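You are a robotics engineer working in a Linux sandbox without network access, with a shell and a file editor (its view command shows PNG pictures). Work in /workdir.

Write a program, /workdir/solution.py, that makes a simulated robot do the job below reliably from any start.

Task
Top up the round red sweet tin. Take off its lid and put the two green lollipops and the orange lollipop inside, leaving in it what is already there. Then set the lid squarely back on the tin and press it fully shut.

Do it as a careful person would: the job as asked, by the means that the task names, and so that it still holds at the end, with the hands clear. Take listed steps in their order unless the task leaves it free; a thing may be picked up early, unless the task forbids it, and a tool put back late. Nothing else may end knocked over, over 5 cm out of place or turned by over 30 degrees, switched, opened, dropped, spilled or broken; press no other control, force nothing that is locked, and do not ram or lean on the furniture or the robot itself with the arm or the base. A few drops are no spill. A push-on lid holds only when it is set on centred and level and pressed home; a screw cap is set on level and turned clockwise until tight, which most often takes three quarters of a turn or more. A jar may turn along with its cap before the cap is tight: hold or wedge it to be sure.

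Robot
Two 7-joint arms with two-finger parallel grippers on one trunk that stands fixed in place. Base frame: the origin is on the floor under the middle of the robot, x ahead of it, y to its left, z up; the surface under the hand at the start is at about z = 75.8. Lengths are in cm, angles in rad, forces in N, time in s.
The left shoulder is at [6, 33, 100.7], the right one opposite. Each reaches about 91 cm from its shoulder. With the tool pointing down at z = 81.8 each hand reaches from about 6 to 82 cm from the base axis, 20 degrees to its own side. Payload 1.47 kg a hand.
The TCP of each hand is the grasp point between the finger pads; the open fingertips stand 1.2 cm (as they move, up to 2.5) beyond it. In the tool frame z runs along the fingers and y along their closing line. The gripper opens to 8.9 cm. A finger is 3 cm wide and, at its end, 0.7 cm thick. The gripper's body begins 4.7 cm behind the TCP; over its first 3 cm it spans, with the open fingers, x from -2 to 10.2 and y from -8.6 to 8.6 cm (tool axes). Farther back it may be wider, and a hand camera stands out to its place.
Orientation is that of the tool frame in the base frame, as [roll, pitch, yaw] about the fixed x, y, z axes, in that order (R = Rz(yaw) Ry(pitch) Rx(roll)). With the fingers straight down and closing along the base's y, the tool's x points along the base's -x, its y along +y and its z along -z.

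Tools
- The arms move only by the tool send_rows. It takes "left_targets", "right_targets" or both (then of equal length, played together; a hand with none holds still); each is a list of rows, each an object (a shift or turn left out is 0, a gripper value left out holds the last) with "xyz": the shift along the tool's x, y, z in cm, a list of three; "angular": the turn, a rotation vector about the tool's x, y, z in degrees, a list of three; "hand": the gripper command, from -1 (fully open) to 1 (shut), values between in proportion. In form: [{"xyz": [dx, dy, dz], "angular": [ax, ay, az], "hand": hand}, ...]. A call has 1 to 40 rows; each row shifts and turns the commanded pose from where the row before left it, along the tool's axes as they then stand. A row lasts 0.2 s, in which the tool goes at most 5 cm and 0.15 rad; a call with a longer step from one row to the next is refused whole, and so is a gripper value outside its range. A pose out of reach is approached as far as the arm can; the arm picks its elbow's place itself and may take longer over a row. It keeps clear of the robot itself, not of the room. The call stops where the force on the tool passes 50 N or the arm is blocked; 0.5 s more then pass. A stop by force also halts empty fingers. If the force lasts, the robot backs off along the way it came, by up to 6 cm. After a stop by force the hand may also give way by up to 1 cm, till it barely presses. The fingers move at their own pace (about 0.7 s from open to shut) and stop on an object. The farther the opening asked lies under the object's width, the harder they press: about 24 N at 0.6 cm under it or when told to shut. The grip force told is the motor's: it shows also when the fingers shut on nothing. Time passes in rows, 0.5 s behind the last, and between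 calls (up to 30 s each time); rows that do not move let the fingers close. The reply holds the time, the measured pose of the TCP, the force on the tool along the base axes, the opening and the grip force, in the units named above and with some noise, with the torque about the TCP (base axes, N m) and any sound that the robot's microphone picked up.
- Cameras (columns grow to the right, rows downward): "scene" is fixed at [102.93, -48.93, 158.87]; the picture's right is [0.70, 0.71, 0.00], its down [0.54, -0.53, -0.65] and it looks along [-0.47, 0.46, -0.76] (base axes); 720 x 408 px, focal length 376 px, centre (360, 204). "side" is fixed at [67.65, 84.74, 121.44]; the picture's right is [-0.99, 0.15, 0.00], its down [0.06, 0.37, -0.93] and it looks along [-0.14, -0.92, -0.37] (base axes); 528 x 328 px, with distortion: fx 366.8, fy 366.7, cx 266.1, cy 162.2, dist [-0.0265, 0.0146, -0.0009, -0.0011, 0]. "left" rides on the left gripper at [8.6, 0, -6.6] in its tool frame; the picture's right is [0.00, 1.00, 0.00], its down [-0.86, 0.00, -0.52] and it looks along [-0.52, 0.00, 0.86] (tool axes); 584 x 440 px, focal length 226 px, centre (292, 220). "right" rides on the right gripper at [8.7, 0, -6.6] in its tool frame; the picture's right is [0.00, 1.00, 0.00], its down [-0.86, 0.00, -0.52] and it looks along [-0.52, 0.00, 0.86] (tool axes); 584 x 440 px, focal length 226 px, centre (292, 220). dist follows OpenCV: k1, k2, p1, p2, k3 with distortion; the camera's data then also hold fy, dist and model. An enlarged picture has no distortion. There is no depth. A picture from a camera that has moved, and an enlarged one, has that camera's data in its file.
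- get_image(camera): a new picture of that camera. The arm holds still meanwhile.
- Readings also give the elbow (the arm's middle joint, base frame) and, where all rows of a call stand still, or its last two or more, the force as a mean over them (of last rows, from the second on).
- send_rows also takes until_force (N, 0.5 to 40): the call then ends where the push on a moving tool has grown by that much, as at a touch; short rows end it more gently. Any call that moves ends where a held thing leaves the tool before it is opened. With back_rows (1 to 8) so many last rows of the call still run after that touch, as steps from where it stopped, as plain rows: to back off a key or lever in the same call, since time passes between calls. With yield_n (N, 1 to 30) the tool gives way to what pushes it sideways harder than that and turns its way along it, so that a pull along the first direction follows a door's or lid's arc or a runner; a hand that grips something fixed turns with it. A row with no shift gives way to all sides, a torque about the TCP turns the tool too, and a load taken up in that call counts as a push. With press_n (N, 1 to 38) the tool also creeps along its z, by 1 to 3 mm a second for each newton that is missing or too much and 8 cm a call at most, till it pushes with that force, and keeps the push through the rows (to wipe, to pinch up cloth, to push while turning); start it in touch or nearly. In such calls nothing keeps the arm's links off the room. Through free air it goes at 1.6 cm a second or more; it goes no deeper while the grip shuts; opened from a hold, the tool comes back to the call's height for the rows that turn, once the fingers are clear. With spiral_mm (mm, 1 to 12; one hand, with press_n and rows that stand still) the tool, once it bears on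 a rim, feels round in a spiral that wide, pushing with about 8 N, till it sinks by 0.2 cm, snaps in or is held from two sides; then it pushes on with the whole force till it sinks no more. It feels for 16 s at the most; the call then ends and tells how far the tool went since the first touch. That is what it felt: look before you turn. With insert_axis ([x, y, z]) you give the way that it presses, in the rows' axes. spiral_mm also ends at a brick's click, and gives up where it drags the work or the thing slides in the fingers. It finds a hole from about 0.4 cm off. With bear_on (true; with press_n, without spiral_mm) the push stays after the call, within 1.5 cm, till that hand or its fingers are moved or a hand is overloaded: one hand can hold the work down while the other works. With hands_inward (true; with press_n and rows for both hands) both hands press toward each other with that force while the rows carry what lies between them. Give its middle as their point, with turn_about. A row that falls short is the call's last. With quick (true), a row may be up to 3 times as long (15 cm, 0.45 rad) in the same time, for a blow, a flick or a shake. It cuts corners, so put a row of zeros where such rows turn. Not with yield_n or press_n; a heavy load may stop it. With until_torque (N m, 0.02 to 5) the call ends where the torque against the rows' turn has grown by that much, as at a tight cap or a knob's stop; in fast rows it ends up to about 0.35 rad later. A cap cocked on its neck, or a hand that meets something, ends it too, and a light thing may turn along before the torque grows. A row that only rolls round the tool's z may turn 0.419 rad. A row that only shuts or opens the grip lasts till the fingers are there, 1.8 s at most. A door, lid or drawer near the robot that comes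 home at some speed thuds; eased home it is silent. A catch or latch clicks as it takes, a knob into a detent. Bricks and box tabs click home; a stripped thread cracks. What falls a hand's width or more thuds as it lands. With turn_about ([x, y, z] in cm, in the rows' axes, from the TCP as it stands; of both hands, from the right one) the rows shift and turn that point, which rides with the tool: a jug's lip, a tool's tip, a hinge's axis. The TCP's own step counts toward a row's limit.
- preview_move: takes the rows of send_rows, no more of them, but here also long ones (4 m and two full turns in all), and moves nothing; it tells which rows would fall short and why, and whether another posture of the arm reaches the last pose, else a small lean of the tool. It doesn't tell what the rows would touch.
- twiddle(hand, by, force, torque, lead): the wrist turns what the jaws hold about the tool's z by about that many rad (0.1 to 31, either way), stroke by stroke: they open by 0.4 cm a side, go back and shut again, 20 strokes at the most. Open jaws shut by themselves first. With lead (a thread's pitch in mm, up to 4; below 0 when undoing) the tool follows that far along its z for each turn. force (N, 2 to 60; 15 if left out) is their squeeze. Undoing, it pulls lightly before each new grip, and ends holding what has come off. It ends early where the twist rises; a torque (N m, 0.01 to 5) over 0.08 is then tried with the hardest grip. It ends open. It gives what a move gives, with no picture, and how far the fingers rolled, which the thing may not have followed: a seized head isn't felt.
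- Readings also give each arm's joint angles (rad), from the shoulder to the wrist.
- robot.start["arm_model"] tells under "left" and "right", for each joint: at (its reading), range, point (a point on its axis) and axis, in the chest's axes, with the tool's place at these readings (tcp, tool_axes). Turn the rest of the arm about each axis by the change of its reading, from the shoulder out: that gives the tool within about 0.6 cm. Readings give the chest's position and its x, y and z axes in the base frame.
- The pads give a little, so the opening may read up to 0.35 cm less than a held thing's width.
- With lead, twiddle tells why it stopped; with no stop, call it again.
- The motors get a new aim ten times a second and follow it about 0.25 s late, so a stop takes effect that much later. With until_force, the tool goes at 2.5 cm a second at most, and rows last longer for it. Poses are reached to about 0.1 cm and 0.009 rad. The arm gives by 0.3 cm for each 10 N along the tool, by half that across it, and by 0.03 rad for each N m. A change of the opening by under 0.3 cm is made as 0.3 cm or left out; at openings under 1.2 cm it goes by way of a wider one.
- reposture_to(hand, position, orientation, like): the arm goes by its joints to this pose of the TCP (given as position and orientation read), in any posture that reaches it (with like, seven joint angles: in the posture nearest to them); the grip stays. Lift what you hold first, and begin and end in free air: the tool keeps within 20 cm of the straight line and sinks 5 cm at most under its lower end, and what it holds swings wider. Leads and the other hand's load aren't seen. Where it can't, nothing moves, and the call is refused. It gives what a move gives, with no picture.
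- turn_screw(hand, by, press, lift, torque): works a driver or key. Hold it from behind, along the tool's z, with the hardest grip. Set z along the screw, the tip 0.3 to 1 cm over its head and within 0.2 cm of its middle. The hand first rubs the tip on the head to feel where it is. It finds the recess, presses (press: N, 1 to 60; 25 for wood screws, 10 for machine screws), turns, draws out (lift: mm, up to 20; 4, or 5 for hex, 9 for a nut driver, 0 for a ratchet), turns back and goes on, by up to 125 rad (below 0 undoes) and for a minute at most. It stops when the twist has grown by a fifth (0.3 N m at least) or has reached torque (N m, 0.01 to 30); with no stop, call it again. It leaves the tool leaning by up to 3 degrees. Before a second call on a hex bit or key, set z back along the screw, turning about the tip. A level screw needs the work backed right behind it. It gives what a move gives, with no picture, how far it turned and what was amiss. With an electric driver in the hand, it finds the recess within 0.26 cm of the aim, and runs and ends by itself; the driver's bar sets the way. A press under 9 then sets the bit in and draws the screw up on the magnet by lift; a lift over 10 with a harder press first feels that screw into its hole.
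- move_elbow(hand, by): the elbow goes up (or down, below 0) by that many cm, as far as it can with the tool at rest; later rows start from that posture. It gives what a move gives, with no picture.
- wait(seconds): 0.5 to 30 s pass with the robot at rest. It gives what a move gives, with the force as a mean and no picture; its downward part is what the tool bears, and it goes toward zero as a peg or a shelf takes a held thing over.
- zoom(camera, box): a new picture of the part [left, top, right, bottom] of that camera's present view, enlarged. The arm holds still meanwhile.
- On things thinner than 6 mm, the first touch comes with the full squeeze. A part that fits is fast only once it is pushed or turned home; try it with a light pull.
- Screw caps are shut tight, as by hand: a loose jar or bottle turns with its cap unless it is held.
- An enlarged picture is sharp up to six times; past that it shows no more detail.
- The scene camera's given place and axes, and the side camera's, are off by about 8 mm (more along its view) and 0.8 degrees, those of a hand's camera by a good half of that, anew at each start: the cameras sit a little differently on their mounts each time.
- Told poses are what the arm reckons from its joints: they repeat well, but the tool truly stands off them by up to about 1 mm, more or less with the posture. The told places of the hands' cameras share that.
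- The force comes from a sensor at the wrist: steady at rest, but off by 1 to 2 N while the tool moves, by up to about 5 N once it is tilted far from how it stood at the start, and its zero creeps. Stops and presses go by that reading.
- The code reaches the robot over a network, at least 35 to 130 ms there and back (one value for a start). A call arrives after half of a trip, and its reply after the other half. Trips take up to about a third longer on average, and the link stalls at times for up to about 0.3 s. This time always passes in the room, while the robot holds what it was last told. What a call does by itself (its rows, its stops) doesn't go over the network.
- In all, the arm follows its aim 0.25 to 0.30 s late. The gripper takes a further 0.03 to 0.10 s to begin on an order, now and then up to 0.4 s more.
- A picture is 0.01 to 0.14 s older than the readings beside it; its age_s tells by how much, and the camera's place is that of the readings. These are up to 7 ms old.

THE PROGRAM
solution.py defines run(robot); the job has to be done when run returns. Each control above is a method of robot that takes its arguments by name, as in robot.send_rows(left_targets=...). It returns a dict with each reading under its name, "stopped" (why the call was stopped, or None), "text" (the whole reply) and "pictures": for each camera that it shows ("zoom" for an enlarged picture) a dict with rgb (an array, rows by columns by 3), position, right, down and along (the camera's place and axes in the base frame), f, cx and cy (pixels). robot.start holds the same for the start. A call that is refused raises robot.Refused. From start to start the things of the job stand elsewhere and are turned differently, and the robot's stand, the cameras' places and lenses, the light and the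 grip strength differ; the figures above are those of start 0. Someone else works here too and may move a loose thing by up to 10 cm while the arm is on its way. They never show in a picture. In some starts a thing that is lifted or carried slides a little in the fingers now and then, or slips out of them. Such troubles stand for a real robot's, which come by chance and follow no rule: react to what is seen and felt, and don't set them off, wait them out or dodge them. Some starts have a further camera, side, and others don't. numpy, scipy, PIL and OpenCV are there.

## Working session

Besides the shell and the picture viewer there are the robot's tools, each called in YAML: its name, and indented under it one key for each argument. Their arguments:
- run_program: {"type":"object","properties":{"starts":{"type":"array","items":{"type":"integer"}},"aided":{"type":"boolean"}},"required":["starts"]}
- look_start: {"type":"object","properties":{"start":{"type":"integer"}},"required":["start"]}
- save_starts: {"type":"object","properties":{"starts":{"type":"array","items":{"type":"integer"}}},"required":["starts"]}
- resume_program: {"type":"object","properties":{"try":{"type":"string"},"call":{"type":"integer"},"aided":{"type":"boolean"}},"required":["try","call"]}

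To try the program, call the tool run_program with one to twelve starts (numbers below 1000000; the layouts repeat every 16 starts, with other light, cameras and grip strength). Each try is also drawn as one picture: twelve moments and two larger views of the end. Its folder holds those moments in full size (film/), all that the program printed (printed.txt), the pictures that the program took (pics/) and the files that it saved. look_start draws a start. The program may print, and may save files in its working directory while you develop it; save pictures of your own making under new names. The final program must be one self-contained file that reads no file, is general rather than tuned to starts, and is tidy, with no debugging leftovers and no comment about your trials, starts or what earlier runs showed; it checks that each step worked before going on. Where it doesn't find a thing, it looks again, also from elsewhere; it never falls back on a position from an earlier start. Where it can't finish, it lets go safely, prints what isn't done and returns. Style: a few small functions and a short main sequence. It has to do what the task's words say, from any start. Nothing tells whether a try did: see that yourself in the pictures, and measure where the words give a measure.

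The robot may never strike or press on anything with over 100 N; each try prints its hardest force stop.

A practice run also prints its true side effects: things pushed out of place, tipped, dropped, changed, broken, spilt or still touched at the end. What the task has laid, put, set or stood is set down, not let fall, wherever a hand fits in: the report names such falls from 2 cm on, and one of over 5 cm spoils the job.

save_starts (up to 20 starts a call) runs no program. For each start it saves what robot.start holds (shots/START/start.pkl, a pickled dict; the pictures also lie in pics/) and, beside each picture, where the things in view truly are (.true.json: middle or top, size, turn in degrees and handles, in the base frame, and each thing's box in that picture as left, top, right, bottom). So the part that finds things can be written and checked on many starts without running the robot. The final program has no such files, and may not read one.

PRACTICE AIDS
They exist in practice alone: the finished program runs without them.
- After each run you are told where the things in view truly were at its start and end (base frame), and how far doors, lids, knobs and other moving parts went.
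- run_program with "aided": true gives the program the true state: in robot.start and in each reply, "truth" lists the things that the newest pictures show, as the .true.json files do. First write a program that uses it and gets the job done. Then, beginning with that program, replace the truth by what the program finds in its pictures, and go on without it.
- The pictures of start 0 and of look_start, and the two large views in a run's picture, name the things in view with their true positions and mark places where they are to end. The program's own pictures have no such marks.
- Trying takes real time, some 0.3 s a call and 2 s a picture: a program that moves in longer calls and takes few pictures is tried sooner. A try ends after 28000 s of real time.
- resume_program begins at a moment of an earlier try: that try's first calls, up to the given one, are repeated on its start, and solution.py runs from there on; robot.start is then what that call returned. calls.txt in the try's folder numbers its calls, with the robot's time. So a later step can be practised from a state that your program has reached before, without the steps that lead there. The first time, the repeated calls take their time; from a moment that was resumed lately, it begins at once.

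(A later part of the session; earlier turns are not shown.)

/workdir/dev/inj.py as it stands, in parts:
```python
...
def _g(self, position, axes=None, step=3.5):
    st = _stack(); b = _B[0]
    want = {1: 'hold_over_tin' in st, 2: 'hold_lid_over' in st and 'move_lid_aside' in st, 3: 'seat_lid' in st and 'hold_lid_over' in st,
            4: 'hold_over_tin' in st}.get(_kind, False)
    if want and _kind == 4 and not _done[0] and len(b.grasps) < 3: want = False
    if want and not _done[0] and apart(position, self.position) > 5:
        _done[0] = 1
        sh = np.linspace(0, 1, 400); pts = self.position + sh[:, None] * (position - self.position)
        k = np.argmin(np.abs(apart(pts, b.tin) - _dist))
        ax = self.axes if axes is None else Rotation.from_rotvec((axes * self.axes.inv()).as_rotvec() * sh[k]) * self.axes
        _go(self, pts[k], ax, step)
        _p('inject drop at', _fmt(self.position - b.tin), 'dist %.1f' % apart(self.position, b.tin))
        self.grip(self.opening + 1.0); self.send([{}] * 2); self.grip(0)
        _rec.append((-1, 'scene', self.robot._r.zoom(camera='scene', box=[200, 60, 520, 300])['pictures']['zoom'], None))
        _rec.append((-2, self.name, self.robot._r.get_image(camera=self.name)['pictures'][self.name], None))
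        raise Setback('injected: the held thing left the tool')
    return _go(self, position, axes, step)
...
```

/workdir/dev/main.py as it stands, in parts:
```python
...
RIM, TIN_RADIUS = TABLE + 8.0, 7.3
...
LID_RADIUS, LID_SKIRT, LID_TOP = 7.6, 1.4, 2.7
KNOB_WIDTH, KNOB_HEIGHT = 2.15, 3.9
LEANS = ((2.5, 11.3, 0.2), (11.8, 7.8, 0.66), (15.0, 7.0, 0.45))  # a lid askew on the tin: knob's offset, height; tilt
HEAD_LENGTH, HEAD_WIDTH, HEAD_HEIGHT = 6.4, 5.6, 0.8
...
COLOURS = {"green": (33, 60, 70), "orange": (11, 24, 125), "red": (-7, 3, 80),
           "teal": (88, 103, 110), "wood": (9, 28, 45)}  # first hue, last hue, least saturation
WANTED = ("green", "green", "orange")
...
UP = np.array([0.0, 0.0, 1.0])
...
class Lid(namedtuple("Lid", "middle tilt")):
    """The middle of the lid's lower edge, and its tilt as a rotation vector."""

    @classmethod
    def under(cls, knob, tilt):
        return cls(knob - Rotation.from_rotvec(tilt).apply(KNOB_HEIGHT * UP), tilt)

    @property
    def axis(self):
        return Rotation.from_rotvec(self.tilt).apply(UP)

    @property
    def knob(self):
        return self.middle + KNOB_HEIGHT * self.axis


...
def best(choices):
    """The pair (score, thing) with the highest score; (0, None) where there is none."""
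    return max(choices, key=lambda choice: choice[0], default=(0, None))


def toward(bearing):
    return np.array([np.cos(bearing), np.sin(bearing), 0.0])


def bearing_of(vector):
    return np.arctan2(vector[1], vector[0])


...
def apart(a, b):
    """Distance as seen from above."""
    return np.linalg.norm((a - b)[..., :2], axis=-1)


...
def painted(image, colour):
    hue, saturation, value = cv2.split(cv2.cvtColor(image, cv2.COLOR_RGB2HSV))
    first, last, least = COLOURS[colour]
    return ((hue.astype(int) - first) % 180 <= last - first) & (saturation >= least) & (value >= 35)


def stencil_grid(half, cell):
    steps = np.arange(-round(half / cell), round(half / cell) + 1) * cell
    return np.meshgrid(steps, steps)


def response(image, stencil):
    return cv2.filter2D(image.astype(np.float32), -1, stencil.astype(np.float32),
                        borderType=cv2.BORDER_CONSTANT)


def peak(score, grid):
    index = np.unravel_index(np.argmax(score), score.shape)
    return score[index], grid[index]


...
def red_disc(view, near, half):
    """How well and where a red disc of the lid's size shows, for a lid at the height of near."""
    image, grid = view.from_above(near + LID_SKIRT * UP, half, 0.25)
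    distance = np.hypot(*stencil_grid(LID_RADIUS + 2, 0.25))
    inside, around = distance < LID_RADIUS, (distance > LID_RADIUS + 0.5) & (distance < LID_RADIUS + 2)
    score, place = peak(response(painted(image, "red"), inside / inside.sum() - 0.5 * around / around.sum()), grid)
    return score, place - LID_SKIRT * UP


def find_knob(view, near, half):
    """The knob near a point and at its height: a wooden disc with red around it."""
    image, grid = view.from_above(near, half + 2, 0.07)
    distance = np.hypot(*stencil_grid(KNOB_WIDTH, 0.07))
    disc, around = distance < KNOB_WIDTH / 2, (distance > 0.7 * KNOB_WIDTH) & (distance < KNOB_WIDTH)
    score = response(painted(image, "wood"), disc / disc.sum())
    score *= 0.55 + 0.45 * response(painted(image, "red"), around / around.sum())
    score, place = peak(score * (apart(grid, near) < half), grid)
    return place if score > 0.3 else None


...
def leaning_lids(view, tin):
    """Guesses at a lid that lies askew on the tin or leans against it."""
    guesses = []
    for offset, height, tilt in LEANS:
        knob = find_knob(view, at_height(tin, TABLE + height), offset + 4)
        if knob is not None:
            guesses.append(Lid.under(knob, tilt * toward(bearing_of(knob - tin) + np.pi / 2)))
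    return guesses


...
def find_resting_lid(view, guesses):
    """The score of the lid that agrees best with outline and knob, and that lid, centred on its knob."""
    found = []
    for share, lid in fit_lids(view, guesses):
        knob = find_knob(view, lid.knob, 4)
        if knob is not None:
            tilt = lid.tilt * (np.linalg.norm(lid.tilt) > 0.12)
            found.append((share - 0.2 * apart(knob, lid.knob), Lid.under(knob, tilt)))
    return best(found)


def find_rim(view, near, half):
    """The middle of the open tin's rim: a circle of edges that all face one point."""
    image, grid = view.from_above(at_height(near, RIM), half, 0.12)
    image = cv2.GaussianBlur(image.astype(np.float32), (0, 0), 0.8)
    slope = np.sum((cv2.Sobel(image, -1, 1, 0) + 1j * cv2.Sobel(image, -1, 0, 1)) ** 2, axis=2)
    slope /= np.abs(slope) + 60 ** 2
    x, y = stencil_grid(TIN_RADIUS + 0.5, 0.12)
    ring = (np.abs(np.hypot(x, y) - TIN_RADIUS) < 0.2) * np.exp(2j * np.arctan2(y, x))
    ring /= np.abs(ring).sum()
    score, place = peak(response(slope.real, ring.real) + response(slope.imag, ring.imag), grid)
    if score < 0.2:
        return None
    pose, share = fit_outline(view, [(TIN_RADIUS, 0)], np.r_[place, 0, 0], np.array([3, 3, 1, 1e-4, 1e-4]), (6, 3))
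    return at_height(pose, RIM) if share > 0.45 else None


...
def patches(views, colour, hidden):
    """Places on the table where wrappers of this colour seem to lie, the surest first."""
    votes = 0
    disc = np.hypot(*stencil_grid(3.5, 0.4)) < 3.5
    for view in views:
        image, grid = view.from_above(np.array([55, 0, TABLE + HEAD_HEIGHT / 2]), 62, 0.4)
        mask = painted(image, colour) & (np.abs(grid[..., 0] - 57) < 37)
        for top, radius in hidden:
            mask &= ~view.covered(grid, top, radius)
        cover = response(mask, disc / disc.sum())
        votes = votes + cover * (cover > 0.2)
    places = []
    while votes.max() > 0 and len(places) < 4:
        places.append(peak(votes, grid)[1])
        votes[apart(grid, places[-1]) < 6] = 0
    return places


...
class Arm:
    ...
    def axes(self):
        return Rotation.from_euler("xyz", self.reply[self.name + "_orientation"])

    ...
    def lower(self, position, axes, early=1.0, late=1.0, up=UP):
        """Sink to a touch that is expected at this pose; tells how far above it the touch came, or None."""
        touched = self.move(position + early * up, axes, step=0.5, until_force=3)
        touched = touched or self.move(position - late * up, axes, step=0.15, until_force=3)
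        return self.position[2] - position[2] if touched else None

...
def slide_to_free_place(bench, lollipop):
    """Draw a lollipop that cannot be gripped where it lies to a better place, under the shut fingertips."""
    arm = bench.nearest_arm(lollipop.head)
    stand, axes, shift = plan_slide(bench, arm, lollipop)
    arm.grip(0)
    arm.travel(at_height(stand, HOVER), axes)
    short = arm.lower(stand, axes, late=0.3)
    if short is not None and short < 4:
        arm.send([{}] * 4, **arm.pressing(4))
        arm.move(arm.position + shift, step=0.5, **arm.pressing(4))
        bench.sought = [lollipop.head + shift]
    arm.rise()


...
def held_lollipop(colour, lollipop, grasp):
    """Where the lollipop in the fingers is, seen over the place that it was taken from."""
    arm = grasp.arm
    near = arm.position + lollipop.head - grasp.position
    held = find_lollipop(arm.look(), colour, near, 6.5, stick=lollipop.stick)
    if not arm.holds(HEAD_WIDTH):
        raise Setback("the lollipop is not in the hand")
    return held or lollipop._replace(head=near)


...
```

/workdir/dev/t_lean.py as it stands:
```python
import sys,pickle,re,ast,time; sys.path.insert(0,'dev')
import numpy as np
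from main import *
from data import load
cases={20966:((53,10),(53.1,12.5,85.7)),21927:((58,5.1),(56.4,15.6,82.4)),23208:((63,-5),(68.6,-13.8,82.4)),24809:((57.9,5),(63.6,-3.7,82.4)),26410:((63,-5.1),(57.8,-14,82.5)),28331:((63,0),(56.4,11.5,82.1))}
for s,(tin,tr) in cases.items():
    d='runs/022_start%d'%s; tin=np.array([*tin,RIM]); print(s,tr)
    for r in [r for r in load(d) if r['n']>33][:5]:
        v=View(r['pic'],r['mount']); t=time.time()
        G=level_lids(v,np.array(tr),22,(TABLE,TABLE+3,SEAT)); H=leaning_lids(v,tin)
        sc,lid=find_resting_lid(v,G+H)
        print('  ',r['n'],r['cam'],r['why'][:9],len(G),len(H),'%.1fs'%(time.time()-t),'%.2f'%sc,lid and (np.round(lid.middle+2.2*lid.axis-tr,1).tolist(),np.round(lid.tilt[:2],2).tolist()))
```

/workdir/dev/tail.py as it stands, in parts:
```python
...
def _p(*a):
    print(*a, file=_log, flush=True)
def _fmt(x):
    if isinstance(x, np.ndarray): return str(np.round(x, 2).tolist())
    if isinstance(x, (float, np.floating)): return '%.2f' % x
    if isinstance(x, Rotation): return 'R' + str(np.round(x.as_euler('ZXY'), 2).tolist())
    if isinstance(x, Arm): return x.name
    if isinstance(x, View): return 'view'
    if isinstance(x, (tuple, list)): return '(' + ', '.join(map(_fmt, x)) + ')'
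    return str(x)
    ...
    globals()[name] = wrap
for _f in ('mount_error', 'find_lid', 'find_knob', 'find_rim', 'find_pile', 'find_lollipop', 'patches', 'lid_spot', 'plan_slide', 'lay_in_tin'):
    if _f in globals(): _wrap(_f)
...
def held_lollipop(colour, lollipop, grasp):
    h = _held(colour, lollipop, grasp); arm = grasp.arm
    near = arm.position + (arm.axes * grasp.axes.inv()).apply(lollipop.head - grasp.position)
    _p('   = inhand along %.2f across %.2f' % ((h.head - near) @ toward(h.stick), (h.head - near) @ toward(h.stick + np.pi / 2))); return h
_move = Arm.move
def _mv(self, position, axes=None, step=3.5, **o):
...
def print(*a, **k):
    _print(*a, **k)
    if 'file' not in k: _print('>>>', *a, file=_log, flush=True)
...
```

View /workdir/dev/o.png

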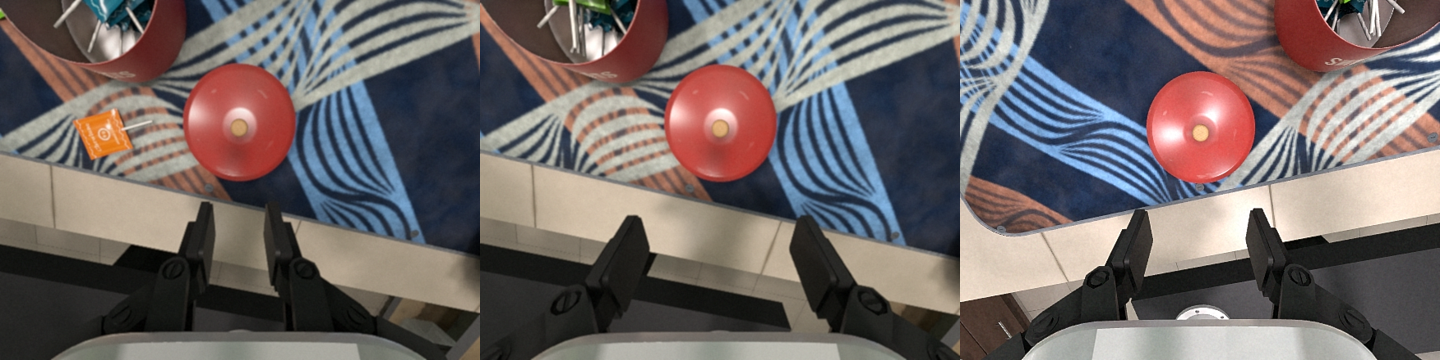

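```bash
cd /workdir; python3 - <<'EOF'
s=open('dev/main.py').read()
def rep(a,b,n=1):
    global s
    assert s.count(a)==n,(a,s.count(a)); s=s.replace(a,b)
rep('''    disc, around = distance < KNOB_WIDTH / 2, (distance > 0.7 * KNOB_WIDTH) & (distance < KNOB_WIDTH)
    score = response(painted(image, "wood"), disc / disc.sum())
    score *= 0.55 + 0.45 * response(painted(image, "red"), around / around.sum())
    score, place = peak(score * (apart(grid, near) < half), grid)
    return place if score > 0.3 else None
''','''    disc, around = shares(distance < KNOB_WIDTH / 2), shares((distance > 0.7 * KNOB_WIDTH) & (distance < KNOB_WIDTH))
    score = response(painted(image, "wood"), disc - 0.6 * around) + response(painted(image, "red"), 0.25 * around)
    score, place = peak(score * (apart(grid, near) < half), grid)
    return place if score > 0.55 else None
''')
rep('''def response(image, stencil):''','''def shares(stencil):
    return stencil / np.abs(stencil).sum()


def response(image, stencil):''')
rep('''    inside, around = distance < LID_RADIUS, (distance > LID_RADIUS + 0.5) & (distance < LID_RADIUS + 2)
    score, place = peak(response(painted(image, "red"), inside / inside.sum() - 0.5 * around / around.sum()), grid)
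''','''    disc, around = shares(distance < LID_RADIUS), shares(np.abs(distance - LID_RADIUS - 1.25) < 0.75)
    score, place = peak(response(painted(image, "red"), disc - 0.5 * around), grid)
''')
rep('''    ring = (np.abs(np.hypot(x, y) - TIN_RADIUS) < 0.2) * np.exp(2j * np.arctan2(y, x))
    ring /= np.abs(ring).sum()
''','''    ring = shares((np.abs(np.hypot(x, y) - TIN_RADIUS) < 0.2) * np.exp(2j * np.arctan2(y, x)))
''')
rep('''    disc = np.hypot(*stencil_grid(3.5, 0.4)) < 3.5
''','''    disc = shares(np.hypot(*stencil_grid(3.5, 0.4)) < 3.5)
''')
rep("response(mask, disc / disc.sum())","response(mask, disc)")
rep('"wood": (9, 28, 45)','"wood": (9, 32, 38)')
rep('''    @classmethod
    def under(cls, knob, tilt):
        return cls(knob - Rotation.from_rotvec(tilt).apply(KNOB_HEIGHT * UP), tilt)
''','''    @classmethod
    def under(cls, knob, slope, bearing):
        """The lid with this knob that slopes down toward the bearing."""
        tilt = slope * toward(bearing + np.pi / 2)
        return cls(knob - Rotation.from_rotvec(tilt).apply(KNOB_HEIGHT * UP), tilt)
''')
rep('''    for offset, height, tilt in LEANS:''','''    for offset, height, slope in LEANS:''')
rep("Lid.under(knob, tilt * toward(bearing_of(knob - tin) + np.pi / 2))","Lid.under(knob, slope, bearing_of(knob - tin))")
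rep('''            tilt = lid.tilt * (np.linalg.norm(lid.tilt) > 0.12)
            found.append((share - 0.2 * apart(knob, lid.knob), Lid.under(knob, tilt)))
''','''            slope = np.arctan2(apart(knob, lid.middle), knob[2] - lid.middle[2])
            found.append((share - 0.2 * apart(knob, lid.knob),
                          Lid.under(knob, slope * (slope > 0.12), bearing_of(knob - lid.middle))))
''')
rep("# a lid askew on the tin: knob's offset, height; tilt","# lid askew on the tin: knob's offset and height, slope")
open('dev/main.py','w').write(s)
t=open('dev/tail.py').read()
t=t.replace("'find_lid', 'find_knob',","'find_resting_lid',")
t=t.replace('''    near = arm.position + (arm.axes * grasp.axes.inv()).apply(lollipop.head - grasp.position)''','''    near = arm.position + lollipop.head - grasp.position''')
t=t.replace("_move = Arm.move","""_fl = fit_lids
def fit_lids(view, guesses):
    out = _fl(view, guesses)
    if _sys._getframe(1).f_code.co_name == 'hold_lid_over': _p('   = held_lid', _fmt(best(out)))
    return out
_move = Arm.move""")
open('dev/tail.py','w').write(t)
EOF
(python3 dev/r2.py '021' > dev/a.txt &  python3 dev/r2.py '01[35]' hard > dev/b.txt & python3 dev/t_lean.py | grep -v sweep | cut -c1-100; wait); cat dev/a.txt dev/b.txt; cat dev/main.py dev/tail.py dev/inj.py > solution.py
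python3 - <<'EOF'
def s(kind,d,lay): return kind*10000+int(d*4)*160+lay
print([s(3,d,l) for d,l in ((0.75,12),(2,13),(4,14),(9,15),(12,3),(14,2))])
EOF
```

```text
20966 (53.1, 12.5, 85.7)
   36 left look_down 3 3 1.4s 0.77 ([0.2, -0.1, 0.1], [-0.18, 0.0])
   39 left lift_lid< 3 3 1.3s 0.80 ([0.1, -0.1, 0.0], [-0.18, 0.01])
   42 left look_down 3 3 0.9s 0.83 ([0.1, -0.1, -0.0], [-0.18, -0.0])
   45 left lift_lid< 3 3 1.4s 0.82 ([0.1, -0.1, 0.0], [-0.18, 0.01])
   51 left look_down 3 3 1.5s 0.81 ([0.1, -0.0, -0.0], [-0.19, -0.0])
21927 (56.4, 15.6, 82.4)
   36 left look_down 3 2 1.2s 0.74 ([-0.7, -0.3, 0.0], [-0.6, -0.11])
   38 left look_down 3 2 1.0s 0.91 ([-0.7, -0.3, -0.1], [-0.62, -0.15])
   41 left lift_lid< 3 2 0.5s 0.87 ([-0.7, -0.3, -0.1], [-0.61, -0.13])
   44 left look_down 3 2 0.5s 0.88 ([-0.7, -0.3, -0.2], [-0.61, -0.15])
   47 left lift_lid< 3 2 0.5s 0.85 ([-0.7, -0.3, -0.1], [-0.61, -0.15])
23208 (68.6, -13.8, 82.4)
   36 right look_down 3 2 0.5s 0.86 ([-0.1, 0.2, -0.3], [0.52, 0.34])
24809 (63.6, -3.7, 82.4)
   36 left look_down 3 2 1.1s 0.66 ([-0.4, 0.2, -0.1], [0.53, 0.39])
   38 left look_down 3 2 0.5s 0.90 ([-0.4, 0.2, -0.0], [0.55, 0.38])
   42 right lift_lid< 3 2 0.6s 0.78 ([-0.3, 0.3, 0.1], [0.55, 0.42])
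   45 right look_down 3 2 0.5s 0.92 ([-0.3, 0.3, -0.1], [0.54, 0.39])
   48 right lift_lid< 3 2 0.6s 0.77 ([-0.4, 0.3, 0.1], [0.54, 0.42])
26410 (57.8, -14, 82.5)
   36 right look_down 3 2 0.8s 0.69 ([-0.0, -0.0, -0.4], [0.54, -0.32])
   38 right look_down 3 2 1.0s 0.77 ([0.1, 0.1, -0.2], [0.55, -0.32])
   41 right lift_lid< 3 3 1.1s 0.85 ([-0.0, 0.1, -0.2], [0.55, -0.32])
   44 right look_down 3 2 0.9s 0.79 ([0.0, 0.1, -0.2], [0.55, -0.33])
   47 right lift_lid< 3 3 1.3s 0.83 ([-0.0, 0.1, -0.2], [0.53, -0.3])
28331 (56.4, 11.5, 82.1)
   36 right look_down 3 2 1.0s 0.89 ([-0.2, 0.1, -0.2], [-0.48, -0.27])
   38 right look_down 3 2 0.6s 0.89 ([-0.1, -0.0, -0.3], [-0.48, -0.27])
   42 left lift_lid< 3 2 0.6s 0.84 ([-0.1, -0.1, -0.3], [-0.46, -0.26])
   45 left look_down 3 2 0.5s 0.87 ([-0.0, 0.0, -0.4], [-0.48, -0.27])
   48 left lift_lid< 3 2 0.5s 0.83 ([-0.0, -0.1, -0.3], [-0.46, -0.26])
knob      64 err [0.03 0.05 0.07 0.08] score [0.71 0.73 0.85] [('021_start56', 111), ('021_start57', 113)]
z         64 err [0.17 0.24 0.27 0.27] score [0.71 0.73 0.85] [('021_start55', 107), ('021_start55', 111)]
tilt      64 err [0. 0. 0. 0.] score [0.71 0.73 0.85] [('021_start325', 19), ('021_start325', 38)]
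mid       64 err [0.05 0.1  0.14 0.18] score [0. 0. 0.] [('021_start55', 134), ('021_start58', 19)]
still     26 err [0.1  0.18 0.23 0.24] score [0. 0. 0.] [('021_start58', 22), ('021_start350', 22)]
still2    26 err [0. 0. 0. 0.] score [0. 0. 0.] [('021_start325', 22), ('021_start325', 215)]
held      56 err [0.01 0.01 0.03 0.03] score [0.73 0.74 0.84] [('021_start59', 29), ('021_start57', 31)]
held tilt 56 err [0.   0.01 0.03 0.06] score [0.73 0.74 0.84] [('021_start59', 29), ('021_start41', 29)]
knob      117 err [0.03 0.07 0.13 0.16] score [0.7  0.72 0.85] [('015_start44', 37), ('015_start44', 110)]
z         117 err [0.16 0.26 0.37 0.38] score [0.7  0.72 0.85] [('015_start43', 111), ('015_start43', 38)]
tilt      117 err [0. 0. 0. 0.] score [0.7  0.72 0.85] [('013_start18', 19), ('013_start18', 37)]
mid       117 err [0.04 0.08 0.14 0.16] score [0. 0. 0.] [('015_start40', 19), ('013_start18', 19)]
still     47 err [0.1  0.14 0.2  0.2 ] score [0. 0. 0.] [('013_start29', 22), ('015_start44', 22)]
still2    47 err [0. 0. 0. 0.] score [0. 0. 0.] [('013_start18', 22), ('013_start18', 124)]
[30492, 31293, 32574, 35775, 37683, 38962]
```

run_program:
  starts: [21927,23208,24809,26410,28331,20966,30492,31293,32574,35775,37683,38962]

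```text
start 21927: the program ran to its end; ended at 247 s after 153 calls; force stops 0; side effects: none; picture: runs/023_start21927/film.png
truly, at the start (base frame, cm): sweet tin middle [58.0, 5.0, 80.0], turned -90.0 degrees; lollipop middle [41.5, 15.4, 76.4], turned -176.0 degrees; lollipop middle [71.3, 28.1, 76.4], turned 156.0 degrees; lollipop middle [47.1, -23.4, 76.4], turned -48.0 degrees; lid middle [58.0, 5.0, 84.8], turned -90.0 degrees
truly, at the end (base frame, cm): sweet tin middle [58.1, 5.0, 80.0], turned -90.0 degrees; lollipop middle [57.9, 4.9, 80.8], turned -176.0 degrees; tin top [58.1, 5.0, 76.4], turned -90.0 degrees; lollipop middle [57.8, 4.8, 81.6], turned -177.0 degrees; lollipop middle [58.0, 5.0, 82.4], turned -177.0 degrees; lollipop gift pack middle [42.2, -65.8, 90.0], turned -5.0 degrees; lollipop gift pack middle [42.2, -65.5, 86.0], turned 180.0 degrees; lollipop gift pack middle [42.2, -65.1, 82.0], turned -10.0 degrees; lollipop gift pack middle [69.2, -61.0, 98.0], turned 10.0 degrees; lid middle [58.1, 5.0, 84.8], turned -111.0 degrees; lollipop gift pack middle [69.2, -61.5, 94.0], turned 178.0 degrees; lollipop gift pack middle [42.2, -65.0, 78.0], turned 180.0 degrees; lollipop gift pack middle [69.2, -62.4, 90.0], turned 5.0 degrees; lollipop middle [58.3, 6.3, 80.0], turned 140.0 degrees; lollipop middle [58.4, 3.5, 79.2], turned -135.0 degrees; lollipop middle [57.9, 5.6, 78.4], turned 160.0 degrees
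Setback: injected: the held thing left the tool
Done: the lollipops are in and the lid is shut.

start 23208: the program ran to its end; ended at 261 s after 155 calls; force stops 0; side effects: none; picture: runs/023_start23208/film.png
truly, at the start (base frame, cm): sweet tin middle [63.0, -5.0, 80.0], turned -90.0 degrees; lollipop middle [57.9, 29.2, 76.4], turned -21.0 degrees; lollipop middle [81.3, 29.0, 76.4], turned 20.0 degrees; lollipop middle [57.8, -32.4, 76.4], turned 66.0 degrees; lid middle [63.0, -5.0, 84.8], turned -90.0 degrees
truly, at the end (base frame, cm): sweet tin middle [63.0, -5.0, 80.0], turned -90.0 degrees; lollipop middle [62.9, -5.0, 80.8], turned -176.0 degrees; lollipop middle [63.4, -4.6, 81.6], turned -133.0 degrees; lollipop middle [63.5, -5.2, 82.5], turned 169.0 degrees; lid middle [63.0, -5.0, 84.8], turned -89.0 degrees; lollipop gift pack middle [47.2, -75.8, 90.0], turned -5.0 degrees
Setback: injected: the held thing left the tool
Done: the lollipops are in and the lid is shut.

start 24809: the program ran to its end; ended at 261 s after 155 calls; force stops 0; side effects: none; picture: runs/023_start24809/film.png
truly, at the start (base frame, cm): sweet tin middle [58.0, 5.0, 80.0], turned -90.0 degrees; lollipop middle [49.6, 28.0, 76.4], turned -178.0 degrees; lollipop middle [65.6, 35.1, 76.4], turned 2.0 degrees; lollipop middle [49.6, -34.5, 76.4], turned 74.0 degrees; lid middle [58.0, 5.0, 84.8], turned -90.0 degrees
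truly, at the end (base frame, cm): sweet tin middle [58.0, 5.0, 80.0], turned -90.0 degrees; lollipop middle [57.6, 5.0, 80.8], turned -177.0 degrees; tin top [58.0, 5.0, 76.4], turned -90.0 degrees; lollipop middle [58.2, 5.0, 81.6], turned -162.0 degrees; lollipop middle [58.0, 5.2, 82.4], turned 169.0 degrees; lollipop gift pack middle [42.2, -65.8, 90.0], turned -5.0 degrees; lollipop gift pack middle [42.2, -65.5, 86.0], turned -180.0 degrees; lollipop gift pack middle [69.2, -61.0, 98.0], turned 10.0 degrees; lollipop gift pack middle [42.2, -65.1, 82.0], turned -10.0 degrees; lid middle [58.0, 5.0, 84.8], turned -88.0 degrees; lollipop gift pack middle [69.2, -61.5, 94.0], turned 178.0 degrees; lollipop gift pack middle [42.2, -65.0, 78.0], turned 180.0 degrees; lollipop gift pack middle [69.2, -62.4, 90.0], turned 5.0 degrees; lollipop middle [58.2, 6.3, 80.0], turned 140.0 degrees; lollipop middle [58.3, 3.5, 79.2], turned -135.0 degrees; lollipop middle [57.8, 5.7, 78.4], turned 160.0 degrees
Setback: injected: the held thing left the tool
Done: the lollipops are in and the lid is shut.

start 26410: the program ran to its end; ended at 254 s after 153 calls; force stops 0; side effects: none; picture: runs/023_start26410/film.png
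truly, at the start (base frame, cm): sweet tin middle [63.0, -5.0, 80.0], turned -90.0 degrees; lollipop middle [63.9, 11.8, 76.4], turned 30.0 degrees; lollipop middle [79.4, 23.7, 76.4], turned -166.0 degrees; lollipop middle [49.1, -4.7, 76.4], turned -62.0 degrees; lid middle [63.0, -5.0, 84.8], turned -90.0 degrees
truly, at the end (base frame, cm): sweet tin middle [63.2, -4.9, 80.0], turned -90.0 degrees; lollipop middle [62.8, -5.1, 80.8], turned -177.0 degrees; lollipop middle [63.0, -4.8, 81.6], turned -178.0 degrees; lollipop middle [62.8, -4.8, 82.4], turned -176.0 degrees; lid middle [63.2, -4.9, 84.8], turned -90.0 degrees; lollipop gift pack middle [47.2, -75.8, 90.0], turned -5.0 degrees
Setback: injected: the held thing left the tool
Done: the lollipops are in and the lid is shut.

start 28331: the program ran to its end; ended at 279 s after 157 calls; force stops 0; side effects: none; picture: runs/023_start28331/film.png
truly, at the start (base frame, cm): sweet tin middle [63.0, 0.0, 80.0], turned -90.0 degrees; lollipop middle [48.2, 2.5, 76.4], turned 52.0 degrees; lollipop middle [66.6, 34.4, 76.4], turned 149.0 degrees; lollipop middle [59.4, -38.1, 76.4], turned 33.0 degrees; lid middle [63.0, 0.0, 84.8], turned -90.0 degrees
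truly, at the end (base frame, cm): sweet tin middle [63.1, 0.0, 80.0], turned -90.0 degrees; lollipop middle [62.6, -0.2, 80.8], turned -173.0 degrees; lollipop middle [62.7, 0.0, 81.6], turned -174.0 degrees; lollipop middle [63.0, 0.0, 82.4], turned 172.0 degrees; lollipop gift pack middle [47.2, -70.8, 90.0], turned -5.0 degrees; lollipop gift pack middle [47.2, -70.5, 86.0], turned -180.0 degrees; lollipop gift pack middle [47.2, -70.1, 82.0], turned -10.0 degrees
Setback: injected: the held thing left the tool
Done: the lollipops are in and the lid is shut.

start 20966: the program ran to its end; ended at 243 s after 149 calls; force stops 0; side effects: none; picture: runs/023_start20966/film.png
truly, at the start (base frame, cm): sweet tin middle [53.0, 10.0, 80.0], turned -90.0 degrees; lollipop middle [35.4, 21.3, 76.4], turned 97.0 degrees; lollipop middle [80.7, 32.8, 76.4], turned -45.0 degrees; lollipop middle [54.5, -24.2, 76.4], turned 6.0 degrees; lid middle [53.0, 10.0, 84.8], turned -90.0 degrees
truly, at the end (base frame, cm): sweet tin middle [53.0, 10.0, 80.0], turned -90.0 degrees; lollipop middle [52.9, 9.8, 80.8], turned -173.0 degrees; lollipop middle [53.1, 10.0, 81.6], turned -159.0 degrees; lollipop middle [53.2, 9.9, 82.4], turned -173.0 degrees; lollipop gift pack middle [37.2, -60.8, 90.0], turned -5.0 degrees; lollipop gift pack middle [64.2, -56.0, 98.0], turned 10.0 degrees; lollipop gift pack middle [37.2, -60.5, 86.0], turned -180.0 degrees; lollipop gift pack middle [64.2, -56.5, 94.0], turned 178.0 degrees; lid middle [53.0, 10.0, 84.8], turned -90.0 degrees; lollipop gift pack middle [37.2, -60.1, 82.0], turned -10.0 degrees; lollipop gift pack middle [64.2, -57.4, 90.0], turned 5.0 degrees; lollipop middle [53.2, 11.3,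 80.0], turned 140.0 degrees; lollipop gift pack middle [64.2, -57.7, 86.0], turned -170.0 degrees; lollipop middle [53.3, 8.5, 79.2], turned -135.0 degrees; lollipop gift pack middle [37.2, -60.0, 78.0], turned 180.0 degrees; lollipop middle [52.8, 10.7, 78.4], turned 160.0 degrees
Setback: injected: the held thing left the tool
Done: the lollipops are in and the lid is shut.

start 30492: the program ran to its end; ended at 314 s after 189 calls; force stops 0; side effects: none; picture: runs/023_start30492/film.png
truly, at the start (base frame, cm): sweet tin middle [58.0, 0.0, 80.0], turned -90.0 degrees; lollipop middle [58.3, 15.0, 76.4], turned -35.0 degrees; lollipop middle [70.8, 37.4, 76.4], turned 168.0 degrees; lollipop middle [45.0, -34.8, 76.4], turned -27.0 degrees; lid middle [58.0, 0.0, 84.8], turned -90.0 degrees
truly, at the end (base frame, cm): sweet tin middle [58.0, 0.0, 80.0], turned -90.0 degrees; lollipop middle [58.1, 0.0, 80.8], turned -176.0 degrees; tin top [58.0, 0.0, 76.4], turned -90.0 degrees; lollipop middle [57.6, -0.2, 81.6], turned -176.0 degrees; lollipop middle [58.0, 0.2, 82.4], turned 168.0 degrees; lollipop gift pack middle [42.2, -70.8, 90.0], turned -5.0 degrees; lollipop gift pack middle [42.2, -70.5, 86.0], turned -180.0 degrees; lollipop gift pack middle [69.2, -66.0, 98.0], turned 10.0 degrees; lollipop gift pack middle [42.2, -70.1, 82.0], turned -10.0 degrees; lid middle [58.0, 0.0, 84.8], turned -90.0 degrees; lollipop gift pack middle [69.2, -66.5, 94.0], turned 178.0 degrees
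Setback: injected: the held thing left the tool
Done: the lollipops are in and the lid is shut.

start 31293: the program ran to its end; ended at 439 s after 241 calls; force stops 0; side effects: none; picture: runs/023_start31293/film.png
truly, at the start (base frame, cm): sweet tin middle [63.0, -5.0, 80.0], turned -90.0 degrees; lollipop middle [75.5, 29.3, 76.4], turned 42.0 degrees; lollipop middle [80.5, 15.4, 76.4], turned 108.0 degrees; lollipop middle [48.4, -38.6, 76.4], turned 45.0 degrees; lid middle [63.0, -5.0, 84.8], turned -90.0 degrees
truly, at the end (base frame, cm): sweet tin middle [63.0, -4.9, 80.0], turned -90.0 degrees; lollipop middle [62.7, -5.1, 81.6], turned -177.0 degrees; lollipop middle [62.8, -5.1, 80.8], turned -176.0 degrees; lollipop middle [62.9, -4.7, 82.4], turned 168.0 degrees; lid middle [63.0, -4.9, 84.8], turned -93.0 degrees; lollipop gift pack middle [47.2, -75.8, 90.0], turned -5.0 degrees
Setback: the lollipop did not slide to where it can be gripped
Setback: the lollipop did not slide to where it can be gripped
Setback: stopped in row 6 (right hand): the held thing left the tool; the commanded pose is now the measured one
Setback: injected: the held thing left the tool
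Done: the lollipops are in and the lid is shut.

start 32574: the program ran to its end; ended at 429 s after 273 calls; force stops 0; side effects: none; picture: runs/023_start32574/film.png
truly, at the start (base frame, cm): sweet tin middle [58.0, -5.0, 80.0], turned -90.0 degrees; lollipop middle [43.4, 12.9, 76.4], turned 118.0 degrees; lollipop middle [50.2, 27.6, 76.4], turned 175.0 degrees; lollipop middle [65.4, -42.7, 76.4], turned -115.0 degrees; lid middle [58.0, -5.0, 84.8], turned -90.0 degrees
truly, at the end (base frame, cm): sweet tin middle [58.0, -5.1, 80.0], turned -90.0 degrees; lollipop middle [57.6, -5.3, 80.8], turned -174.0 degrees; tin top [58.0, -5.1, 76.4], turned -90.0 degrees; lollipop middle [57.7, -5.1, 81.6], turned -173.0 degrees; lollipop middle [58.0, -5.1, 82.4], turned -173.0 degrees; lid middle [58.0, -5.1, 84.8], turned -92.0 degrees; lollipop middle [58.2, -3.8, 80.0], turned 140.0 degrees; lollipop middle [58.3, -6.6, 79.2], turned -135.0 degrees; lollipop middle [57.8, -4.4, 78.4], turned 160.0 degrees; lollipop middle [57.9, -5.9, 77.6], turned -155.0 degrees; lollipop gift pack middle [42.2, -75.8, 90.0], turned -5.0 degrees; lollipop middle [57.7, -5.1, 76.8], turned 180.0 degrees
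Setback: stopped in row 14 (right hand): the held thing left the tool; the commanded pose is now the measured one
Setback: the lollipop did not slide to where it can be gripped
Setback: stopped in row 5 (right hand): the held thing left the tool; the commanded pose is now the measured one
Setback: injected: the held thing left the tool
Done: the lollipops are in and the lid is shut.

start 35775: the program ran to its end; ended at 317 s after 192 calls; force stops 0; side effects: none; picture: runs/023_start35775/film.png
truly, at the start (base frame, cm): sweet tin middle [58.0, 5.0, 80.0], turned -90.0 degrees; lollipop middle [61.4, 42.3, 76.4], turned -170.0 degrees; lollipop middle [69.2, 26.8, 76.4], turned -114.0 degrees; lollipop middle [42.3, -17.2, 76.4], turned 19.0 degrees; lid middle [58.0, 5.0, 84.8], turned -90.0 degrees
truly, at the end (base frame, cm): sweet tin middle [58.0, 5.0, 80.0], turned -90.0 degrees; lollipop middle [57.6, 5.0, 81.6], turned -178.0 degrees; lollipop middle [58.3, 4.9, 80.8], turned -162.0 degrees; lollipop middle [58.1, 5.0, 82.4], turned 169.0 degrees; lollipop gift pack middle [42.2, -65.8, 90.0], turned -5.0 degrees; lollipop gift pack middle [42.2, -65.5, 86.0], turned 180.0 degrees; lollipop gift pack middle [42.2, -65.1, 82.0], turned -10.0 degrees; lollipop gift pack middle [69.2, -61.0, 98.0], turned 10.0 degrees; lid middle [58.0, 5.0, 84.8], turned -86.0 degrees; lollipop gift pack middle [69.2, -61.5, 94.0], turned 178.0 degrees; lollipop gift pack middle [42.2, -65.0, 78.0], turned 180.0 degrees; lollipop gift pack middle [69.2, -62.4, 90.0], turned 5.0 degrees; lollipop middle [58.2, 6.3, 80.0], turned 140.0 degrees; lollipop middle [57.8, 5.7, 78.4], turned 160.0 degrees; lollipop gift pack middle [69.2,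 -62.7, 86.0], turned -170.0 degrees
Setback: injected: the held thing left the tool
Done: the lollipops are in and the lid is shut.

start 37683: the program ran to its end; ended at 323 s after 186 calls; force stops 0; side effects: none; picture: runs/023_start37683/film.png
truly, at the start (base frame, cm): sweet tin middle [68.0, 5.0, 80.0], turned -90.0 degrees; lollipop middle [50.8, 42.4, 76.4], turned -64.0 degrees; lollipop middle [77.0, 26.5, 76.4], turned -90.0 degrees; lollipop middle [61.9, -19.6, 76.4], turned 147.0 degrees; lid middle [68.0, 5.0, 84.8], turned -90.0 degrees
truly, at the end (base frame, cm): sweet tin middle [68.2, 4.9, 80.0], turned -90.0 degrees; lollipop middle [68.2, 5.1, 81.6], turned -162.0 degrees; lollipop middle [68.4, 4.9, 80.8], turned -162.0 degrees; lollipop middle [68.1, 5.1, 82.4], turned -161.0 degrees; lollipop gift pack middle [52.2, -65.8, 90.0], turned -5.0 degrees; lollipop gift pack middle [52.2, -65.5, 86.0], turned -180.0 degrees; lollipop gift pack middle [52.2, -65.1, 82.0], turned -10.0 degrees; lollipop gift pack middle [52.2, -65.0, 78.0], turned 180.0 degrees; lid middle [68.2, 4.9, 84.8], turned -96.0 degrees
Setback: injected: the held thing left the tool
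Done: the lollipops are in and the lid is shut.

start 38962: the program ran to its end; ended at 350 s after 202 calls; force stops 0; side effects: none; picture: runs/023_start38962/film.png
truly, at the start (base frame, cm): sweet tin middle [53.0, -10.0, 80.0], turned -90.0 degrees; lollipop middle [43.4, 27.4, 76.4], turned -122.0 degrees; lollipop middle [77.6, 9.2, 76.4], turned -118.0 degrees; lollipop middle [53.6, -45.1, 76.4], turned -106.0 degrees; lid middle [53.0, -10.0, 84.8], turned -90.0 degrees
truly, at the end (base frame, cm): sweet tin middle [53.1, -10.0, 80.0], turned -90.0 degrees; lollipop middle [52.9, -9.9, 81.6], turned -177.0 degrees; lollipop middle [52.7, -10.1, 80.8], turned -177.0 degrees; lollipop middle [52.8, -9.7, 82.4], turned -177.0 degrees; lid middle [53.1, -10.0, 84.8], turned -89.0 degrees; lollipop middle [53.2, -8.7, 80.0], turned 140.0 degrees; lollipop middle [53.3, -11.5, 79.2], turned -135.0 degrees; lollipop middle [52.8, -9.3, 78.4], turned 160.0 degrees; lollipop middle [52.9, -10.9, 77.6], turned -155.0 degrees
Setback: the lollipop was missed
Setback: injected: the held thing left the tool
Done: the lollipops are in and the lid is shut.
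```

```bash
cd /workdir; cp dev/main.py dev/main_v3.py; grep -B9 -A16 "plan_slide" runs/023_start31293/log.txt | grep -v "grip<\|travel" | cut -c1-140; echo; grep -B14 -A16 "plan_slide" runs/023_start32574/log.txt | grep -v "grip<\|travel" | cut -c1-140; ls runs/023_start28331 runs/023_start28331/film
```

```text
42 pic right look_down_on<look_into_tin
   = find_rim [62.96, -4.8, 84.0]
   = find_pile [64.66, -4.7, 80.0]
   = patches ([80.6, 13.6, 76.4], [73.8, 28.0, 76.4])
46 pic left look_down_on<look_for_lollipop
   = find_lollipop ([80.9, 13.4, 76.4], 1.88)
   = plan_slide ([81.46, 13.25, 79.59], R[2.89, 0.0, -2.79], [-3.87, 1.01, 0.0])
49 lower<slide_to_free_place l [81.52, 13.3, 80.65] Fz 0.0 w 0.0  
50 lower<slide_to_free_place l [81.45, 13.18, 79.4] Fz 2.5 w 0.0  
51 rise<slide_to_free_place l [81.37, 13.24, 91.31] Fz -0.1 w 0.0  
   = patches ([80.6, 13.6, 76.4], [73.8, 28.0, 76.4])
54 pic left look_down_on<look_for_lollipop
   = find_lollipop ([80.9, 13.5, 76.4], 1.88)
>>> Setback: the lollipop did not slide to where it can be gripped
   = patches ([80.6, 13.6, 76.4], [73.8, 28.0, 76.4])
57 pic left look_down_on<look_for_lollipop
   = find_lollipop ([80.9, 13.4, 76.4], 1.88)
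   = plan_slide ([81.46, 13.25, 79.59], R[2.89, 0.0, -2.79], [-3.87, 1.01, 0.0])
60 lower<slide_to_free_place l [81.44, 13.29, 80.61] Fz 0.1 w 0.0  
61 lower<slide_to_free_place l [81.5, 13.28, 79.41] Fz 2.7 w 0.0  
62 rise<slide_to_free_place l [81.53, 13.33, 91.16] Fz -0.1 w 0.0  
   = patches ([80.6, 13.6, 76.4], [73.8, 28.0, 76.4])
65 pic left look_down_on<look_for_lollipop
   = find_lollipop ([80.8, 13.4, 76.4], 1.88)
>>> Setback: the lollipop did not slide to where it can be gripped
   = patches ([80.6, 13.6, 76.4], [73.8, 28.0, 76.4])
69 pic left look_down_on<look_for_lollipop
   = find_lollipop ([80.8, 13.5, 76.4], 1.88)
   = plan_slide ([81.36, 13.35, 79.59], R[2.89, 0.0, -2.79], [-3.87, 1.01, 0.0])
72 lower<slide_to_free_place l [81.34, 13.39, 80.62] Fz -0.2 w 0.0  
73 lower<slide_to_free_place l [81.35, 13.44, 79.45] Fz 0.8 w 0.0 TOUCH 
74 slide_to_free_place<prepare_grasp l [81.36, 13.44, 79.44] Fz 5.2 w 0.0  
75 slide_to_free_place<prepare_grasp l [77.56, 14.44, 79.43] Fz 3.7 w 0.0  
76 rise<slide_to_free_place l [77.43, 14.34, 91.2] Fz -0.3 w 0.0  
   = patches ([80.6, 13.6, 76.4], [73.8, 28.0, 76.4])
79 pic left look_down_on<look_for_lollipop
   = find_lollipop ([77.43, 14.41, 76.4], 1.88)
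82 pic left pick_up<put_in
   = find_lollipop ([77.53, 14.51, 76.4], 1.94)

116 pic left sweep<survey
118 pic left sweep<survey
120 pic left sweep<survey
122 pic scene look_for_lollipop<put_in
   = patches ([61.8, -14.8, 76.4])
125 pic right look_down_on<look_for_lollipop
   = find_lollipop ([61.9, -14.9, 76.4], 0.00)
   = plan_slide ([61.87, -15.03, 79.65], R[-1.83, 0.0, -2.54], [2.16, -6.66, 0.0])
128 lower<slide_to_free_place r [61.76, -14.96, 80.7] Fz -0.1 w 0.0  
129 lower<slide_to_free_place r [61.86, -15.01, 79.68] Fz 0.1 w 0.0 TOUCH 
130 slide_to_free_place<prepare_grasp r [61.86, -15.01, 79.67] Fz 3.9 w 0.0  
131 slide_to_free_place<prepare_grasp r [64.01, -21.78, 78.97] Fz -0.1 w 0.0  
132 rise<slide_to_free_place r [63.95, -21.74, 91.51] Fz 0.1 w 0.0  
   = patches ([61.8, -14.8, 76.4])
135 pic right look_down_on<look_for_lollipop
   = find_lollipop ([62.86, -17.86, 76.4], -2.93)
138 pic right look_down_on<look_for_lollipop
   = find_lollipop ([62.86, -17.96, 76.4], -2.93)
>>> Setback: the lollipop did not slide to where it can be gripped
   = patches ([61.8, -14.8, 76.4])
141 pic right look_down_on<look_for_lollipop
   = find_lollipop ([62.86, -17.96, 76.4], -2.93)
   = plan_slide ([62.86, -17.96, 79.23], R[-2.88, 0.0, 3.14], [1.02, -3.87, 0.0])
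144 lower<slide_to_free_place r [62.89, -17.82, 80.3] Fz -0.4 w 0.0  
145 lower<slide_to_free_place r [62.89, -17.96, 79.27] Fz 0.4 w 0.0 TOUCH 
146 slide_to_free_place<prepare_grasp r [62.93, -17.93, 79.26] Fz 3.4 w 0.0  
147 slide_to_free_place<prepare_grasp r [63.88, -21.67, 79.25] Fz 3.7 w 0.0  
148 rise<slide_to_free_place r [63.84, -21.7, 91.3] Fz 0.0 w 0.0  
   = patches ([61.8, -14.8, 76.4])
151 pic right look_down_on<look_for_lollipop
   = find_lollipop ([63.78, -20.63, 76.4], -2.93)
154 pic right pick_up<put_in
   = find_lollipop ([63.78, -20.53, 76.4], -2.98)
runs/023_start28331:
calls.txt
film
film.png
log.txt
pics
printed.txt
rec.pkl
solution.py

runs/023_start28331/film:
00_0s.png
01_19s.png
02_31s.png
03_51s.png
04_73s.png
05_93s.png
06_113s.png
07_143s.png
08_169s.png
09_201s.png
10_237s.png
11_279s.png
```

View /workdir/runs/023_start28331/film.png

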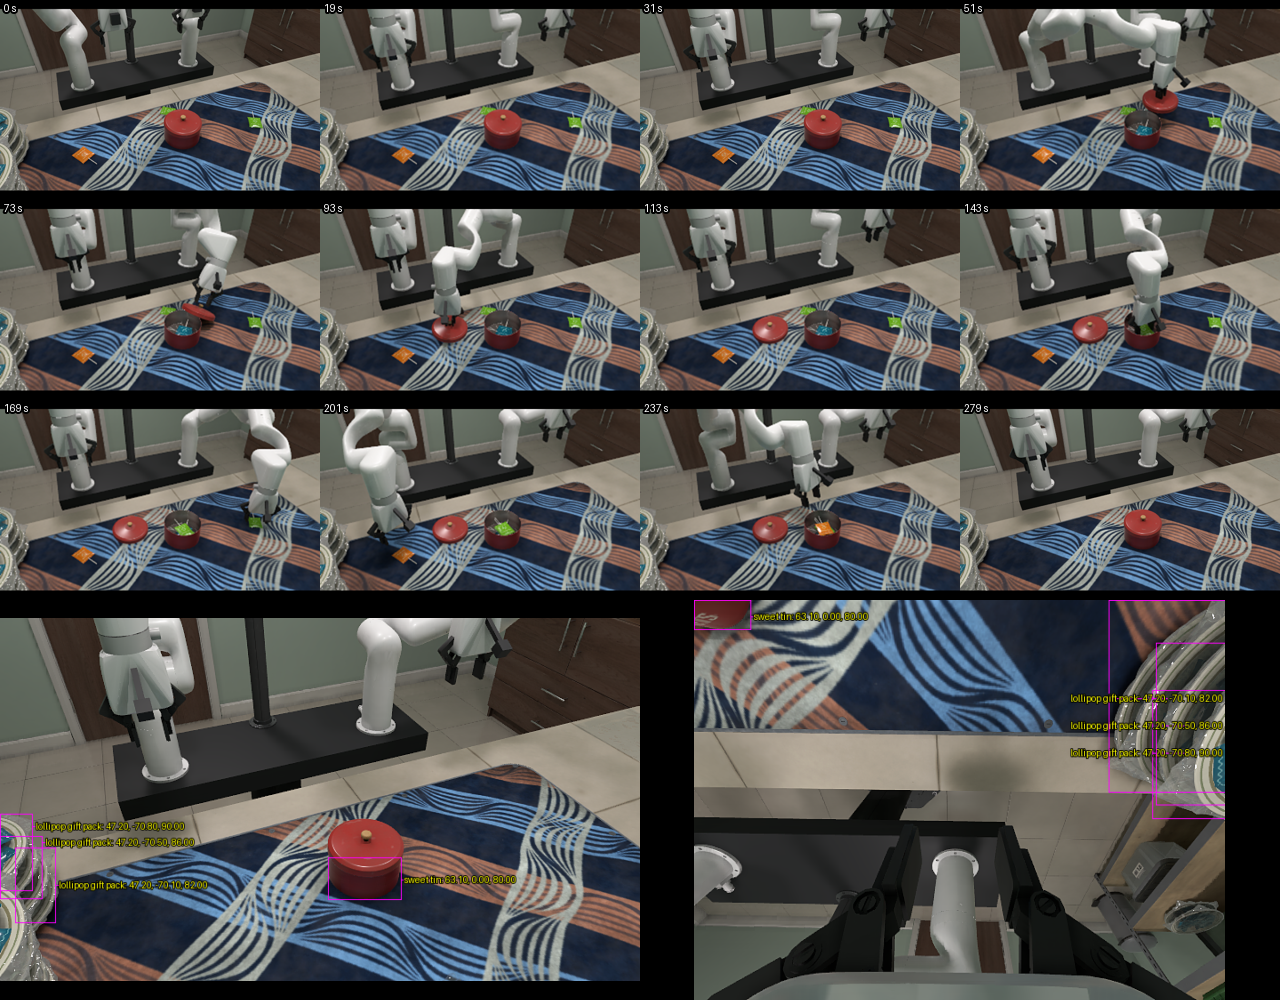

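```bash
cd /workdir; python3 - <<'EOF'
s=open('dev/main.py').read()
def rep(a,b,n=1):
    global s
    assert s.count(a)==n,(a,s.count(a)); s=s.replace(a,b)
rep('''    short = arm.lower(stand, axes, late=0.3)
    if short is not None and short < 4:
''','''    short = arm.lower(stand, axes)
    if short is not None and -HEAD_HEIGHT < short < 4:
''')
open('dev/main.py','w').write(s)
t=open('dev/inj.py').read()
t=t.replace("'hold_over_tin' in st","'lay_in_tin' in st and 'look_into_tin' not in st")
t=t.replace("len(b.grasps) < 3","_sys._getframe(1).f_locals.get('colour') != 'orange'")
open('dev/inj.py','w').write(t)
def s(kind,d,lay): return kind*10000+int(d*4)*160+lay
print([s(4,d,l) for d,l in ((2,10),(3.5,10),(5,10),(6.5,10),(3,15),(4.5,15),(6,15),(4,7),(5.5,7),(5,0),(6.5,9),(7.25,12))])
EOF
cat dev/main.py dev/tail.py dev/inj.py > solution.py
```

```text
[41290, 42250, 43210, 44170, 41935, 42895, 43855, 42567, 43527, 43200, 44169, 44652]
```

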